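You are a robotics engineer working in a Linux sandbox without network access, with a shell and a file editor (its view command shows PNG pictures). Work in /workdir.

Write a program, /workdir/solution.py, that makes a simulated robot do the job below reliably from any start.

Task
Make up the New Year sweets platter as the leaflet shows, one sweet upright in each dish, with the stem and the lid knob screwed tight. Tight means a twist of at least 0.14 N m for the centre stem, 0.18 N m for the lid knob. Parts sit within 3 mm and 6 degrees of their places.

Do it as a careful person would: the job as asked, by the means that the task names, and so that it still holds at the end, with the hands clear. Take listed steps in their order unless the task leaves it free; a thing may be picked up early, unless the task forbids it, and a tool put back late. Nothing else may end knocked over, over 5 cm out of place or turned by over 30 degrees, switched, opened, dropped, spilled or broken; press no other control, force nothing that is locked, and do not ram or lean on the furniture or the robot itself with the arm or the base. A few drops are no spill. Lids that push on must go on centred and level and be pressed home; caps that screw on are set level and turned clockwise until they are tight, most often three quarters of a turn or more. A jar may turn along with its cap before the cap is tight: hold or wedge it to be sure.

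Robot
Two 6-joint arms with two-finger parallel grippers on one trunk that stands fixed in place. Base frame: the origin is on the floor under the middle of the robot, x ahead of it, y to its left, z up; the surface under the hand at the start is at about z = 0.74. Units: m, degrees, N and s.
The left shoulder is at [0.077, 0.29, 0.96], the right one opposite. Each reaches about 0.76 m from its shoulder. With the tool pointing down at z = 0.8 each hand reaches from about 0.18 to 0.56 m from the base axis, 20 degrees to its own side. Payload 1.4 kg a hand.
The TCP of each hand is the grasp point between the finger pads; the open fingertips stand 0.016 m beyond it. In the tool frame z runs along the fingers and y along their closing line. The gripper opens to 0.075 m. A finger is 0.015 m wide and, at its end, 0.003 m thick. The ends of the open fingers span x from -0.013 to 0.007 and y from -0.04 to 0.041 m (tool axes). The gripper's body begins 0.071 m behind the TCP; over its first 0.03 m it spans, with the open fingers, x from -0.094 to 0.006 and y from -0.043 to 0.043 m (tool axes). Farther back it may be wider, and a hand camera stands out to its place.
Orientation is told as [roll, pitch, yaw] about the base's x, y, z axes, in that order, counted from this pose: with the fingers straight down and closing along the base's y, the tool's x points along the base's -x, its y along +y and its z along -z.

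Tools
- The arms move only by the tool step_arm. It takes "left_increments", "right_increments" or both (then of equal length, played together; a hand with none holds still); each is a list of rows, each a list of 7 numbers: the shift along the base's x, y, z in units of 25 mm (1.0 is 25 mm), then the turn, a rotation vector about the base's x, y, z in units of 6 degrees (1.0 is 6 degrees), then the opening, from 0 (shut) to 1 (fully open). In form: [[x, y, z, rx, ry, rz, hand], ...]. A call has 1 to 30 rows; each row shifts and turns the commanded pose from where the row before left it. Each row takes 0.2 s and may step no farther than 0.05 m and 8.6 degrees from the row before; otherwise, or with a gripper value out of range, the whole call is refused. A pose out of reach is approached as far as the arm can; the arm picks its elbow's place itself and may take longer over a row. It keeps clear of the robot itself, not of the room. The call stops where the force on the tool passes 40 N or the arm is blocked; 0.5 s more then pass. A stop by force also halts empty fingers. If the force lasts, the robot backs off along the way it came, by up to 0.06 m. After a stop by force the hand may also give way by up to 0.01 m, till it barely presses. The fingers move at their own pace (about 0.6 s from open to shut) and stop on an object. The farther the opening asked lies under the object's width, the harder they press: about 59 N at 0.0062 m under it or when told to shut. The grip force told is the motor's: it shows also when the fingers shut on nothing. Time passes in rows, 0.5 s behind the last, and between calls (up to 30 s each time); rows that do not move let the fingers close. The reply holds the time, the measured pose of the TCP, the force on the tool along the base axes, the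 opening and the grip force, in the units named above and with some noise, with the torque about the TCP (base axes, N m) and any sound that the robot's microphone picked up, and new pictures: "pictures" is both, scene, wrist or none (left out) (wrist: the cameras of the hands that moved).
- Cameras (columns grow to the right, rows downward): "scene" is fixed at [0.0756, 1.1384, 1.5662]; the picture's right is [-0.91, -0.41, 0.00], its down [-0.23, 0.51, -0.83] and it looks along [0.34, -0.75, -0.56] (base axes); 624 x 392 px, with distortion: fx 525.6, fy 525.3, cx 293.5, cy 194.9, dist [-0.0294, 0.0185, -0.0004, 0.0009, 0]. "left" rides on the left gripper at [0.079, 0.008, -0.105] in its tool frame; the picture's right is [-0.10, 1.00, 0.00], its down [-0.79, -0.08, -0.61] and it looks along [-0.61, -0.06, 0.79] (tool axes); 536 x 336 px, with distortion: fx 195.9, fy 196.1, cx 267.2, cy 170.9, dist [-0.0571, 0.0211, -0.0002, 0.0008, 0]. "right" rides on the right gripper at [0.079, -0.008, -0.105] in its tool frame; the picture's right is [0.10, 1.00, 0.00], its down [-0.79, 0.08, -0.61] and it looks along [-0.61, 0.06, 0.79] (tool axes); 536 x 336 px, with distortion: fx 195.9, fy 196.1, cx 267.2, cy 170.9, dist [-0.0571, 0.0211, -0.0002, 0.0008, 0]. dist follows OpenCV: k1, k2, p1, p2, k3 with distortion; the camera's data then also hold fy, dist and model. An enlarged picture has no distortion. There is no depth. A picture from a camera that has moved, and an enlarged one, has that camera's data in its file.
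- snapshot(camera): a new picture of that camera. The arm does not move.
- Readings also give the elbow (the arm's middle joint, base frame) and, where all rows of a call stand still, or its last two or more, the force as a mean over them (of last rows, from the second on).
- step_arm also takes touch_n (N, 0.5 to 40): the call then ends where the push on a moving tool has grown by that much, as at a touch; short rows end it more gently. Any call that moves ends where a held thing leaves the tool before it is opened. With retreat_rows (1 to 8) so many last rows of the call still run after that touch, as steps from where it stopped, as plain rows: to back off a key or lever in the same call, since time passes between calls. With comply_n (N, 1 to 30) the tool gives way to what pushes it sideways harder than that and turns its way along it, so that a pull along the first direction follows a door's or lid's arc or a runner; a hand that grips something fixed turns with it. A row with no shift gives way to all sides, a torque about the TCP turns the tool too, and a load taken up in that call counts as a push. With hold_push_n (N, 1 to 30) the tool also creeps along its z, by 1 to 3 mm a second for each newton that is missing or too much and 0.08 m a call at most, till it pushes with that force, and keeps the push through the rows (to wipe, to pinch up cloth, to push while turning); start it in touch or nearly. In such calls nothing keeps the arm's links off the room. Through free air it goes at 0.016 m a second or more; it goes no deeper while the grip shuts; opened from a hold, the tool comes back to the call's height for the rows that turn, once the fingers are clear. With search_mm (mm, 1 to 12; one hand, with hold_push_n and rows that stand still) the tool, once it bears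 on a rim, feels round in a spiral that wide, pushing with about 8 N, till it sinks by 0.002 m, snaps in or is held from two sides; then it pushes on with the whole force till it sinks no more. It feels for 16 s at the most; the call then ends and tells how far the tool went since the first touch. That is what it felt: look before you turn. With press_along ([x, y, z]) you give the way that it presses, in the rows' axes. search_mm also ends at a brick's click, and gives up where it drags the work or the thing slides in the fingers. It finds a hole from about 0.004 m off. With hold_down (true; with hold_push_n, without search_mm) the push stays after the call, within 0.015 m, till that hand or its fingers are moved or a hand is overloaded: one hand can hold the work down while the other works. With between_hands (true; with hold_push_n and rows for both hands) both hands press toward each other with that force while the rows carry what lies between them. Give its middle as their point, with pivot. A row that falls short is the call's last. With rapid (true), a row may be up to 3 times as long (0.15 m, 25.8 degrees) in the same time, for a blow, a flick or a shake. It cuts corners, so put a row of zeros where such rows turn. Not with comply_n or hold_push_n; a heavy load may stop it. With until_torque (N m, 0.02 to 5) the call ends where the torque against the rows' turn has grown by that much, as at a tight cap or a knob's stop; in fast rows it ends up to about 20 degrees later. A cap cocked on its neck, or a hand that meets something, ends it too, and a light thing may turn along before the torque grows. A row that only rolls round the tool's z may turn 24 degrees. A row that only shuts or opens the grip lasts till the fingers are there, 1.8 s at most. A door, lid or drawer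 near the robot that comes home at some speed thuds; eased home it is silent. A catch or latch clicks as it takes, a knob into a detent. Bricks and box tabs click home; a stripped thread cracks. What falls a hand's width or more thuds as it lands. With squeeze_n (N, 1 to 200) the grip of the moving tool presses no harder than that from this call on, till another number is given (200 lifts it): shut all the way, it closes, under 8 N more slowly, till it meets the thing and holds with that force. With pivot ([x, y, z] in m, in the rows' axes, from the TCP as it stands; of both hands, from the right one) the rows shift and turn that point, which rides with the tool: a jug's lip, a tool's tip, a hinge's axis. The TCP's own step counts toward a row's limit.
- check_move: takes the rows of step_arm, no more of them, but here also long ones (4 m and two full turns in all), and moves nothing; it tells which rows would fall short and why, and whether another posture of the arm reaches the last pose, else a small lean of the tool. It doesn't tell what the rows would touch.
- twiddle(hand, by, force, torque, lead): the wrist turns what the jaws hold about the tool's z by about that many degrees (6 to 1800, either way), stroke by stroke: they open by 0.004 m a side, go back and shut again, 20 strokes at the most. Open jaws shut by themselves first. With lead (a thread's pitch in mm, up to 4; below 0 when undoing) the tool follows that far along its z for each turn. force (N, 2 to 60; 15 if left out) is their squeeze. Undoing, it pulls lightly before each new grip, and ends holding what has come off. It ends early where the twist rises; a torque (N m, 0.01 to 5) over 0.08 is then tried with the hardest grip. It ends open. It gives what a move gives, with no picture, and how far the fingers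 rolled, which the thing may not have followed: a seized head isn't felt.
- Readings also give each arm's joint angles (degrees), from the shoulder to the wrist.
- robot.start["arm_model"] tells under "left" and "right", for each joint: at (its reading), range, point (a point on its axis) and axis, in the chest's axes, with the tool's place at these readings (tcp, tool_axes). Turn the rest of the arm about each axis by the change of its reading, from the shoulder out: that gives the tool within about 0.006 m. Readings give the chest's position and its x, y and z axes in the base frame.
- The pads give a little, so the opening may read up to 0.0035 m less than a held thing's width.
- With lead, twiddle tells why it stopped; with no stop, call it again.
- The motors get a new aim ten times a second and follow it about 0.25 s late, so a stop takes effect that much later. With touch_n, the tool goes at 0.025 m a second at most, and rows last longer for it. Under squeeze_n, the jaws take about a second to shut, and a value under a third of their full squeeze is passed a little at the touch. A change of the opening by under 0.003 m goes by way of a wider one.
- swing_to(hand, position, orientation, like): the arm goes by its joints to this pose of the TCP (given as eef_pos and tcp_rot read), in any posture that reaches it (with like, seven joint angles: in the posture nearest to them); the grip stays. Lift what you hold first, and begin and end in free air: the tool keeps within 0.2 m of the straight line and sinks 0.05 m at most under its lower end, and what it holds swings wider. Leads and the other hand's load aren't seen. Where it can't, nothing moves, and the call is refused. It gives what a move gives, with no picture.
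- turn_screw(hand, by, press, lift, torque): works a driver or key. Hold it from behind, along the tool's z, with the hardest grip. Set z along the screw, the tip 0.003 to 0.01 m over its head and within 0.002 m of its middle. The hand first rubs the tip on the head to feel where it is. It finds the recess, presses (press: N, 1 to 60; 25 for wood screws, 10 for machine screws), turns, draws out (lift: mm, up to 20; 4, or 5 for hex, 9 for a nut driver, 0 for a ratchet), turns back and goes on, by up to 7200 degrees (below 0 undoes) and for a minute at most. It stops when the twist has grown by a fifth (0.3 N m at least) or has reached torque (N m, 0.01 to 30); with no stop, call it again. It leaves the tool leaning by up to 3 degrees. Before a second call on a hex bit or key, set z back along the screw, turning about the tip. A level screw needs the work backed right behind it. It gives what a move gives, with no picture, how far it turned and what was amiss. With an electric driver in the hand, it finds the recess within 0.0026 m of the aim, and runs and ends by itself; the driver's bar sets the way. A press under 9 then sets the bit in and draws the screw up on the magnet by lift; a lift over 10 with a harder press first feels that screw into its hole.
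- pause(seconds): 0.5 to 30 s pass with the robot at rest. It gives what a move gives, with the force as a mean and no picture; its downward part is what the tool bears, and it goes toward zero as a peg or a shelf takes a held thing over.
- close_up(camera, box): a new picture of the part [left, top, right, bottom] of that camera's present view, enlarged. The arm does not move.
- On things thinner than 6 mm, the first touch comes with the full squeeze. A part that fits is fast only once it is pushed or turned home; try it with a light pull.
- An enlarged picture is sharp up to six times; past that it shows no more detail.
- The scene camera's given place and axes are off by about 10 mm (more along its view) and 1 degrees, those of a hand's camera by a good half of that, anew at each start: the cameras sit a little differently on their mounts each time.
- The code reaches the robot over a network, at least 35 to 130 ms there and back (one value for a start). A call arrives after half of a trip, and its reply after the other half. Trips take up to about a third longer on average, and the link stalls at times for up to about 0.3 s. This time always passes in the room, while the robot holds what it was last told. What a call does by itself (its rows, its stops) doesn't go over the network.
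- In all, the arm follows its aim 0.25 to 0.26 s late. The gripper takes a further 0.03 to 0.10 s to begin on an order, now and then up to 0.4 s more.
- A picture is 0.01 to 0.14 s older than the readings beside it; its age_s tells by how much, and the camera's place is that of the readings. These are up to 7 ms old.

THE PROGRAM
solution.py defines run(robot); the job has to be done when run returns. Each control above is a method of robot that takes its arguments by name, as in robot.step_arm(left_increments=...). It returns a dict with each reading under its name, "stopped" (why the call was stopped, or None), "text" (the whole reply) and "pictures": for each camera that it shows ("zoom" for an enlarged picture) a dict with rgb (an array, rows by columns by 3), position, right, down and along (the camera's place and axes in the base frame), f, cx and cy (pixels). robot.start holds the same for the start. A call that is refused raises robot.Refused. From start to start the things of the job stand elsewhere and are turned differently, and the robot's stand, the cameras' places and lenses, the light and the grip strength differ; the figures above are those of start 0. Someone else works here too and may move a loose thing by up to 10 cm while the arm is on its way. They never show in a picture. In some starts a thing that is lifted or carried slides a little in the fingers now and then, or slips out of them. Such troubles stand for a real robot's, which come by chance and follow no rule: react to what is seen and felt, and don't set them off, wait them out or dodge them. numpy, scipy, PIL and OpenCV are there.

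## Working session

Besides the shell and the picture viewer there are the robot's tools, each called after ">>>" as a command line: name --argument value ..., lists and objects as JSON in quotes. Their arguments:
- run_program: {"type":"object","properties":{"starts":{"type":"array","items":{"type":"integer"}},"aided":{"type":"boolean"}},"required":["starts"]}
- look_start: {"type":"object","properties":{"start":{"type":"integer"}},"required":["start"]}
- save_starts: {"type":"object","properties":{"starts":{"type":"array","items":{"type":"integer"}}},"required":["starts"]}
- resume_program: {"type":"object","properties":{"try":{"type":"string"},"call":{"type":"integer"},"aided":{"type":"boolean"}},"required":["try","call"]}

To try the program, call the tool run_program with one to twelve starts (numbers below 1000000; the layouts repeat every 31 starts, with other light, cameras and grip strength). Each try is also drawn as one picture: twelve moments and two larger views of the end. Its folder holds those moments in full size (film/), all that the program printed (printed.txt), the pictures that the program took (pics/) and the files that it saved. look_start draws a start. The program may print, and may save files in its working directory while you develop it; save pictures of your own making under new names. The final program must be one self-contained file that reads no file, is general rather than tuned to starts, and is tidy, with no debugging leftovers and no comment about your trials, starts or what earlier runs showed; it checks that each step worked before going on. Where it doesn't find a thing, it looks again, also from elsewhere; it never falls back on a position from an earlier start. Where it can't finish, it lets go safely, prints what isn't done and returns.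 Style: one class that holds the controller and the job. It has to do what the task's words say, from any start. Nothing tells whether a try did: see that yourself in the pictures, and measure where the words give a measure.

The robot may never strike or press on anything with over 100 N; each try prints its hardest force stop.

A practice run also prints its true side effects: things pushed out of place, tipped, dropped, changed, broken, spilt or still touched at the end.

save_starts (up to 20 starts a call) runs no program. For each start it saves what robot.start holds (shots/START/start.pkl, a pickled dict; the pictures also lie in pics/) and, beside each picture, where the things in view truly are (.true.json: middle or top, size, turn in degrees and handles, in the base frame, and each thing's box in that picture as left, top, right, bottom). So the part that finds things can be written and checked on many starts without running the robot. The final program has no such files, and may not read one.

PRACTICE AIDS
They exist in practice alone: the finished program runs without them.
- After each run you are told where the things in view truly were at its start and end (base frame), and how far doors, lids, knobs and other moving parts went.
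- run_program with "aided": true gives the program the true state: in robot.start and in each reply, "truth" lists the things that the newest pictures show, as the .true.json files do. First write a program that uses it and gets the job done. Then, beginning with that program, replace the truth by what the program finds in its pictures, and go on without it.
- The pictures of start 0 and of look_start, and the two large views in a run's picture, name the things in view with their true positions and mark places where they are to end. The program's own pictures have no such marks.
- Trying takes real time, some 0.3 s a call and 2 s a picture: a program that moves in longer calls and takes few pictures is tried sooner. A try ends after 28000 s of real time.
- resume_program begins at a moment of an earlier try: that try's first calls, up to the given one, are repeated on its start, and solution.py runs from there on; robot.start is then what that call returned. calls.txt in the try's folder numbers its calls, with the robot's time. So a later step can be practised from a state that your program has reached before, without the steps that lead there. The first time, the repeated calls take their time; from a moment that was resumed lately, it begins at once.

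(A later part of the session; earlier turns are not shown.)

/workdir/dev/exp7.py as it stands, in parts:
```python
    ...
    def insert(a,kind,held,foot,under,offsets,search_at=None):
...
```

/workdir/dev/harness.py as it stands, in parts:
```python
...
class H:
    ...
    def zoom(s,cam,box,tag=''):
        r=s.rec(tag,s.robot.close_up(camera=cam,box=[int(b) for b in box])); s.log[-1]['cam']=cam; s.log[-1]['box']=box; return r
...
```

View /workdir/tmp/v.png

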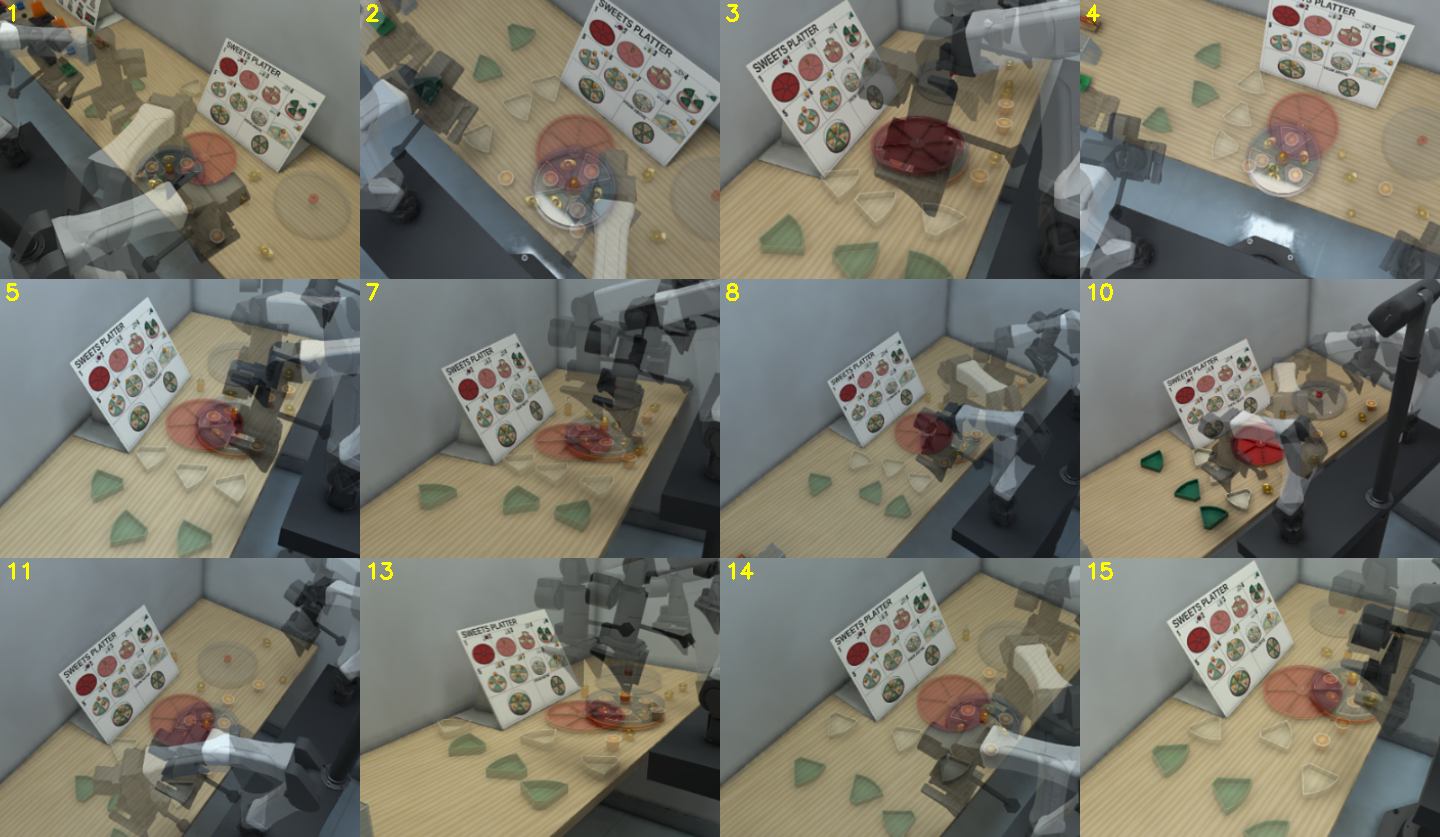

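```bash
cd /workdir; sed -n 25,36p runs/022_start2/out.txt | cut -c1-200; echo; sed -n 25,40p runs/022_start10/out.txt | cut -c1-200; echo; grep -B8 -A10 "545 1032.8" runs/022_start5/out.txt | cut -c1-200; python3 - <<'E'
import pickle
for run,n in (('022_start2',64),('022_start10',68),('022_start5',545)):
    L=pickle.load(open(f'/workdir/runs/{run}/log.pkl','rb'))['log']
    for k in range(n-4,n+1):
        nm,kw,r=L[k-1];s='left' if 'left_increments' in kw or kw.get('hand')=='left' else 'right'
        print(run,k,nm,len(kw.get(s+'_increments',[])),r['time'],r[s+'_eef_pos'],r[s+'_grip_width'],r[s+'_grip_force'],kw.get('squeeze_n'))
E
```

```text
  56   86.1  carry right jelly#8 [331.4 -42.8 0.0 y45] to [465.0 -125.0 0.0 y90] spot strain 0.05 tilt 10 at [-4.  0.]
  59  121.2    look_after -> jelly [331.6 -42.0 0.0 y45] err mm [-3.4  0. ] z 0.0 yaw 0.0 tilt est 0.0 true 0
  60  125.7     plunge -> miss [-1.   0.2  0.1] at z 25.9 F [-1.1, -1.9, 1.4] M [-0.03, 0.06, 0.0] w 0.0667
  60  125.7    descend -> miss [-1.   0.2  0.1]
  62  129.1   pick -> F [-0.8, -1.2, 0.4] M [0.01, -0.03, -0.04] w 0.0433
  63  131.8   plunge -> miss [0.1 0.3 0.6] at z 63.3 F [1.5, 2.4, -2.4] M [0.03, -0.05, -0.03] w 0.0421
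  64  132.9      !! stop: stopped (right hand): the held thing left the tool; the commanded pose is now the measured one
  65  136.6  PRINT Trying again: the jelly cup has slipped in the fingers.
  65  136.6  recover 
  68  142.7   plunge -> miss [2.3 0.3 3.5] at z 124.9 F [5.2, 2.5, -0.9] M [0.05, -0.03, -0.01] w 0.0128
  71  146.9  recognise -> jelly True [330.9 -39.7 0.0 y0] err mm [-4.1  2.3] z 0.0 yaw 0.0 tilt est 0.0 true 0
  71  146.9  == draw_platter

  56   79.9  carry left jelly#9 [305.5 63.3 0.0 y-45] to [390.0 205.0 0.0 y45] spot strain 0.07 tilt 10 at [-4.  0.]
  60  118.2    look_after -> jelly [307.4 62.4 0.0 y-45] err mm [-13.6  -1.6] z 0.0 yaw 0.0 tilt est 0.0 true 0
  62  124.2     plunge -> miss [-2.5  0.2 -1.5] at z 24.3 F [-3.2, 2.1, 0.8] M [0.04, 0.03, 0.01] w 0.0669
  63  125.8     trim 1 2.9 -> 1.6 1 calls
  63  125.8    descend -> miss [-1.5  0.2  0.5]
  65  129.6   pick -> F [0.7, -0.6, -0.6] M [0.04, 0.04, -0.02] w 0.0432
  66  132.3   plunge -> miss [ 2.3 -0.3  1. ] at z 64.1 F [1.4, -2.6, -2.1] M [-0.05, -0.06, 0.0] w 0.0432
  68  136.1      !! stop: stopped in row 11 (left hand): the held thing left the tool; the commanded pose is now the measured one
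  69  136.8  PRINT Trying again: stopped in row 11 (left hand): the held thing left the tool; the commanded pose is now the measured one.
  69  136.8  recover 
  72  142.8   plunge -> miss [ 2.3 -0.3  1.7] at z 120.6 F [3.3, -1.7, -0.9] M [0.02, -0.04, -0.02] w 0.0238
  75  146.0  recognise -> jelly False [365.1 138.6 0.0 y0] err mm [-6.9 10.6] z 15.0 yaw 0.0 tilt est 0.0 true 77
  78  150.3  recognise -> jelly False [365.1 138.6 0.0 y0] err mm [-6.9 10.6] z 15.0 yaw 0.0 tilt est 0.0 true 77
  81  155.6  recognise -> jelly False [365.1 138.6 0.0 y0] err mm [-6.9 10.6] z 15.0 yaw 0.0 tilt est 0.0 true 77
  84  159.9  recognise -> jelly False [365.1 138.6 0.0 y0] err mm [-6.9 10.6] z 15.0 yaw 0.0 tilt est 0.0 true 77
  87  163.4  recognise -> jelly False [365.1 138.6 0.0 y0] err mm [-6.9 10.6] z 15.0 yaw 0.0 tilt est 0.0 true 77

 534 1007.2   check_seat -> jelly [-1.4 -0.1  0. ]
 534 1007.2  == advance jelly
 534 1007.2  carry right jelly#9 [314.3 -194.6 0.0 y30] to [386.7 -20.3 10.0 y-30] seat strain 0.09 tilt 10 at [-4.  0.]
 538 1016.6    look_after -> jelly [317.6 -191.6 0.0 y30] err mm [ 3.6 -9.6] z 0.0 yaw 0.0 tilt est 0.0 true 0
 540 1022.7     plunge -> miss [-0.6  0.8  0.7] at z 26.5 F [-1.6, -1.3, 2.3] M [-0.02, 0.04, -0.01] w 0.0666
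 540 1022.7    descend -> miss [-0.6  0.8  0.7]
 542 1026.8   pick -> F [-1.1, -0.6, 0.2] M [0.0, 0.02, 0.0] w 0.0433
 543 1029.4   plunge -> miss [2.7 0.2 1.4] at z 64.7 F [3.3, 0.6, -1.9] M [0.04, -0.06, -0.02] w 0.0433
 545 1032.8      !! stop: stopped in row 11 (right hand): the held thing left the tool; the commanded pose is now the measured one
 546 1033.6  PRINT Trying again: stopped in row 11 (right hand): the held thing left the tool; the commanded pose is now the measured one.
 546 1033.6  recover 
 549 1039.6   plunge -> miss [2.5 0.3 2.6] at z 134.9 F [2.9, 2.0, -1.3] M [0.01, -0.05, 0.02] w 0.0260
 552 1043.1  recognise -> jelly True [359.7 -120.9 0.0 y0] err mm [  4.7 -11.9] z 0.0 yaw 0.0 tilt est 0.0 true 0
 552 1043.1  == advance jelly
 552 1043.1  carry right jelly#9 [359.7 -120.9 0.0 y30] to [386.0 -19.5 10.0 y-29] seat strain 0.18 tilt 20 at [-6.  0.]
 555 1047.5    look_after -> jelly [361.8 -117.8 0.0 y30] err mm [ 6.8 -8.8] z 0.0 yaw 0.0 tilt est 0.0 true 0
 557 1053.5     plunge -> miss [ 0.  -0.7  0.5] at z 27.0 F [-0.4, -2.0, 1.4] M [-0.07, 0.06, 0.0] w 0.0678
 557 1053.5    descend -> miss [ 0.  -0.7  0.5]
 559 1057.6   pick -> F [-1.3, -0.1, 0.3] M [0.03, -0.02, -0.01] w 0.0430
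022_start2 60 step_arm 17 125.7 [0.3281, -0.0402, 0.78] 0.0667 0.1 None
022_start2 61 step_arm 1 126.5 [0.3288, -0.0403, 0.7807] 0.0667 0.1 None
022_start2 62 step_arm 2 129.1 [0.3286, -0.04, 0.7808] 0.0433 7.9 10
022_start2 63 step_arm 10 131.8 [0.3291, -0.04, 0.8069] 0.0421 0.2 None
022_start2 64 swing_to 0 132.9 [0.3293, -0.0398, 0.8076] 0.0272 0.1 None
022_start10 64 step_arm 1 126.5 [0.3128, 0.0571, 0.7838] 0.0669 0.1 None
022_start10 65 step_arm 2 129.6 [0.3127, 0.0569, 0.7838] 0.0432 12.4 10
022_start10 66 step_arm 10 132.3 [0.315, 0.0554, 0.8104] 0.0432 12.1 None
022_start10 67 swing_to 0 133.3 [0.3149, 0.0555, 0.81] 0.0432 11.8 None
022_start10 68 step_arm 18 136.1 [0.372, 0.1339, 0.8143] 0.0237 0.2 None
022_start5 541 step_arm 1 1023.5 [0.3079, -0.1775, 0.7801] 0.0666 0.1 None
022_start5 542 step_arm 2 1026.8 [0.3083, -0.1776, 0.7803] 0.0433 12.1 10
022_start5 543 step_arm 10 1029.4 [0.3113, -0.1763, 0.8072] 0.0433 12.1 None
022_start5 544 swing_to 0 1030.1 [0.3112, -0.1765, 0.8069] 0.0433 12.2 None
022_start5 545 step_arm 15 1032.8 [0.3612, -0.0595, 0.8235] 0.0244 0.1 None
```

View /workdir/runs/022_start8/film.png

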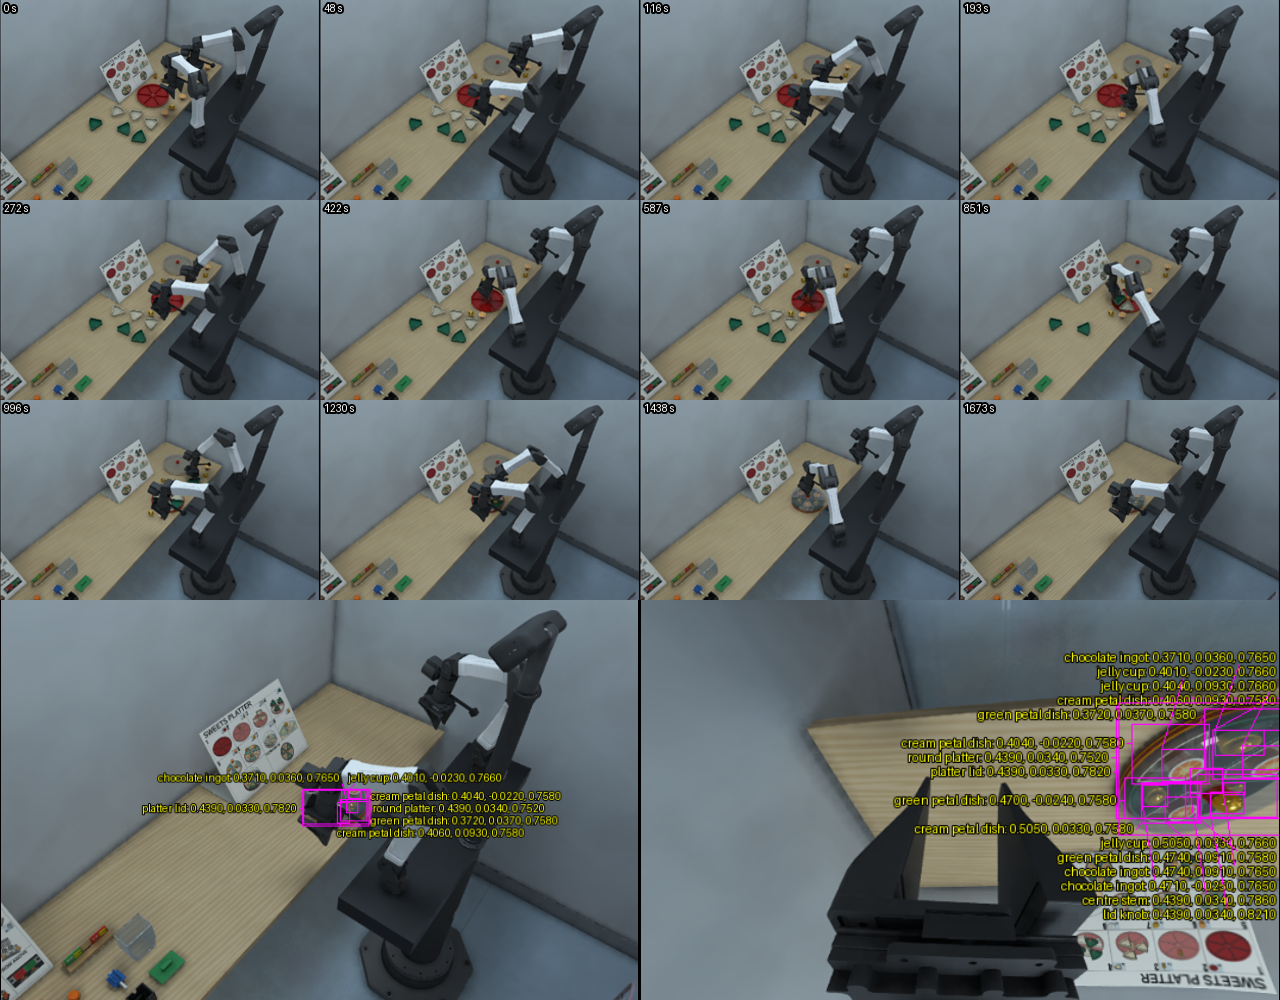

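```bash
cd /workdir; python3 -c "
import json,glob
d=json.load(open(glob.glob('shots/0/pics/*scene.true.json')[0]));print(d.keys());print([k for k in d if k!='things' and print(k,d[k])])"; (python3 dev/replay.py 022_start1 022_start2 022_start3 022_start4 022_start5 022_start10 > tmp/rep1.txt 2>&1 &); (python3 dev/replay.py 022_start7 022_start8 022_start11 022_start13 022_start14 022_start15 > tmp/rep2.txt 2>&1 &)
```

```text
dict_keys(['time_s', 'things'])
time_s 0.0
[]
```

```bash
cd /workdir; ls runs | head -20; ls runs/001*/pics runs/002*/pics runs/003*/pics | head -80
```

```text
002_start0
003_start0
004_start0
004_start3
004_start5
005_start3
006_start0
006_start5
007_start5
008_start5
008_start8
009_start0
009_start12
009_start17
009_start3
009_start8
011_start0
011_start12
011_start3
012_start0
runs/002_start0/pics:
000_left.json
000_left.png
000_right.json
000_right.png
000_scene.json
000_scene.png
001_zoom.json
001_zoom.png
002_zoom.json
002_zoom.png
003_zoom.json
003_zoom.png
004_zoom.json
004_zoom.png
005_zoom.json
005_zoom.png
006_zoom.json
006_zoom.png
007_zoom.json
007_zoom.png

runs/003_start0/pics:
000_left.json
000_left.png
000_right.json
000_right.png
000_scene.json
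000_scene.pngls: cannot access 'runs/001*/pics': No such file or directory
```

```bash
cd /workdir; python3 - <<'E'
import sys;sys.path.insert(0,'/workdir/dev')
import cv2,glob,numpy as np
ims=[cv2.imread(f) for f in sorted(glob.glob('runs/002_start0/pics/*zoom.png'))]
print([i.shape for i in ims])
out=[]
for i in ims:
    s=min(400/i.shape[1],300/i.shape[0]);i=cv2.resize(i,None,fx=s,fy=s,interpolation=cv2.INTER_AREA);c=np.zeros((300,400,3),np.uint8);c[:i.shape[0],:i.shape[1]]=i[:300,:400];out.append(c)
out.append(out[0]*0);cv2.imwrite('tmp/v.png',np.vstack([np.hstack(out[:4]),np.hstack(out[4:8])]))
E
```

```text
[(388, 624, 3), (388, 624, 3), (388, 624, 3), (388, 624, 3), (388, 624, 3), (388, 624, 3), (388, 624, 3)]
```

View /workdir/tmp/v.png

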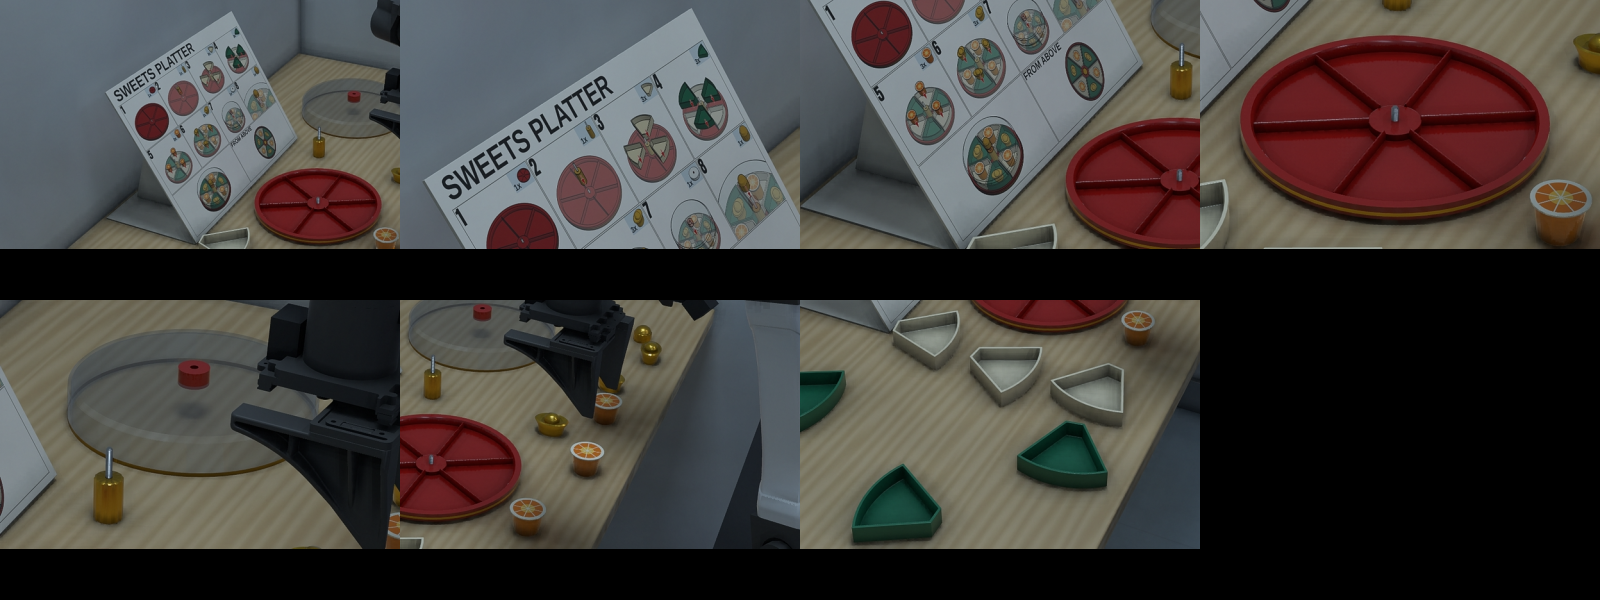

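```bash
cd /workdir; python3 - <<'E'
import cv2,glob,numpy as np
fs=[f for r in ('004_start0','005_start3','006_start0','006_start5','007_start5','008_start5') for f in sorted(glob.glob(f'runs/{r}/pics/*zoom.png'))]
def white(f):
    i=cv2.imread(f).astype(int);return ((i.max(2)-i.min(2)<14)&(i.mean(2)>110)).mean()
fs=sorted(fs,key=white)[::-1][:20];out=[]
for f in fs:
    i=cv2.imread(f);s=min(300/i.shape[1],200/i.shape[0]);i=cv2.resize(i,None,fx=s,fy=s,interpolation=cv2.INTER_AREA);c=np.zeros((200,300,3),np.uint8);c[:i.shape[0],:i.shape[1]]=i[:200,:300];cv2.putText(c,f[5:].replace('/pics','').replace('_zoom.png',''),(3,14),0,.5,(0,255,255),1);out.append(c)
out+=[out[0]*0]*(-len(out)%5);cv2.imwrite('tmp/v.png',np.vstack([np.hstack(out[k:k+5]) for k in range(0,len(out),5)]))
E
```

```text
(no output)
```

View /workdir/tmp/v.png

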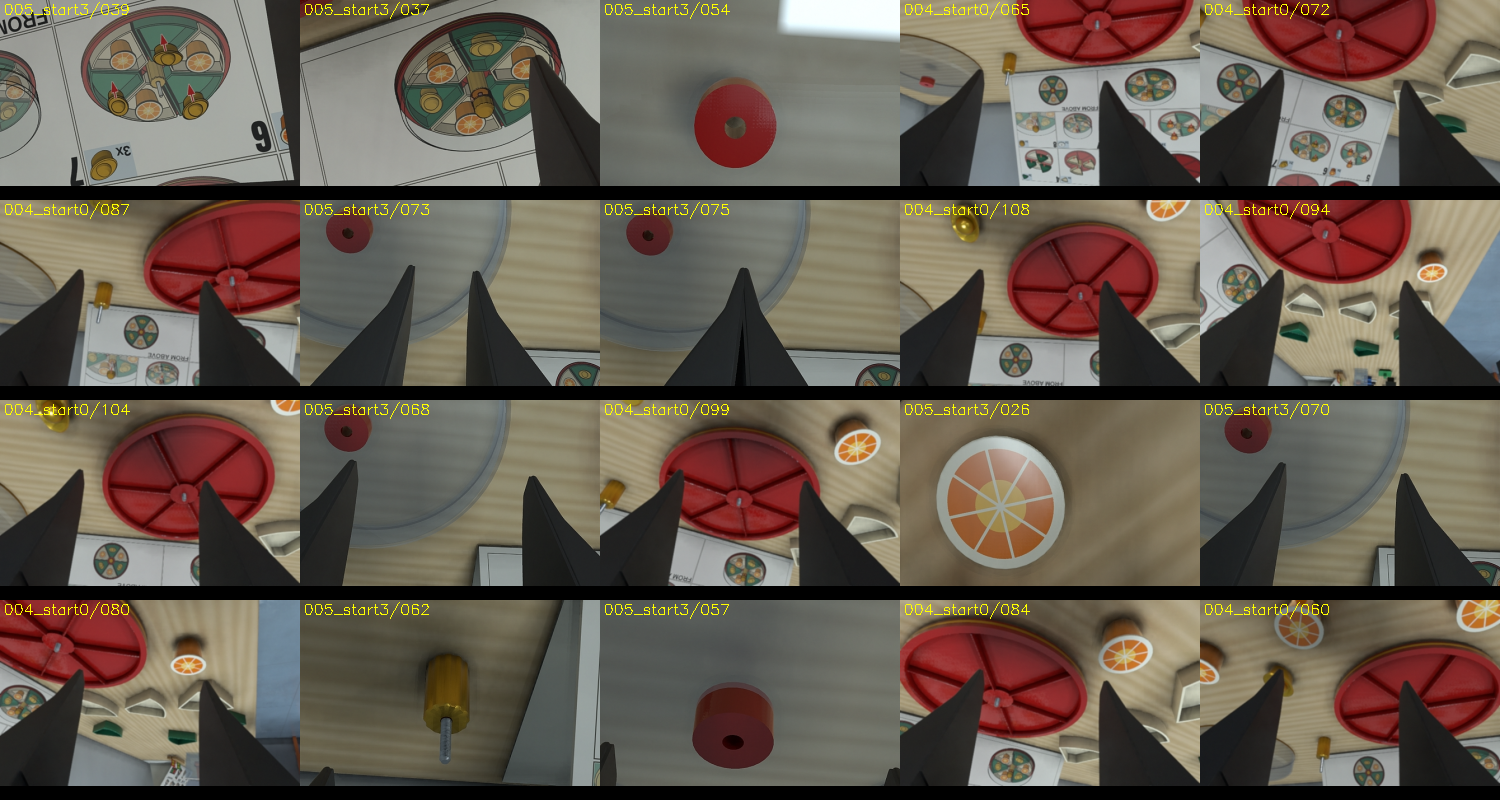

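```bash
cd /workdir; python3 - <<'E'
import cv2,glob,numpy as np
fs=[f for f in sorted(glob.glob('runs/005_start3/pics/*.png')) if 30<=int(f.split('/')[-1][:3])<=45];out=[]
for f in fs:
    i=cv2.imread(f);s=min(360/i.shape[1],230/i.shape[0]);i=cv2.resize(i,None,fx=s,fy=s,interpolation=cv2.INTER_AREA);c=np.zeros((230,360,3),np.uint8);c[:i.shape[0],:i.shape[1]]=i[:230,:360];cv2.putText(c,f.split('/')[-1],(3,14),0,.5,(0,255,255),1);out.append(c)
out+=[out[0]*0]*(-len(out)%4);cv2.imwrite('tmp/v.png',np.vstack([np.hstack(out[k:k+4]) for k in range(0,len(out),4)]))
E
```

```text
(no output)
```

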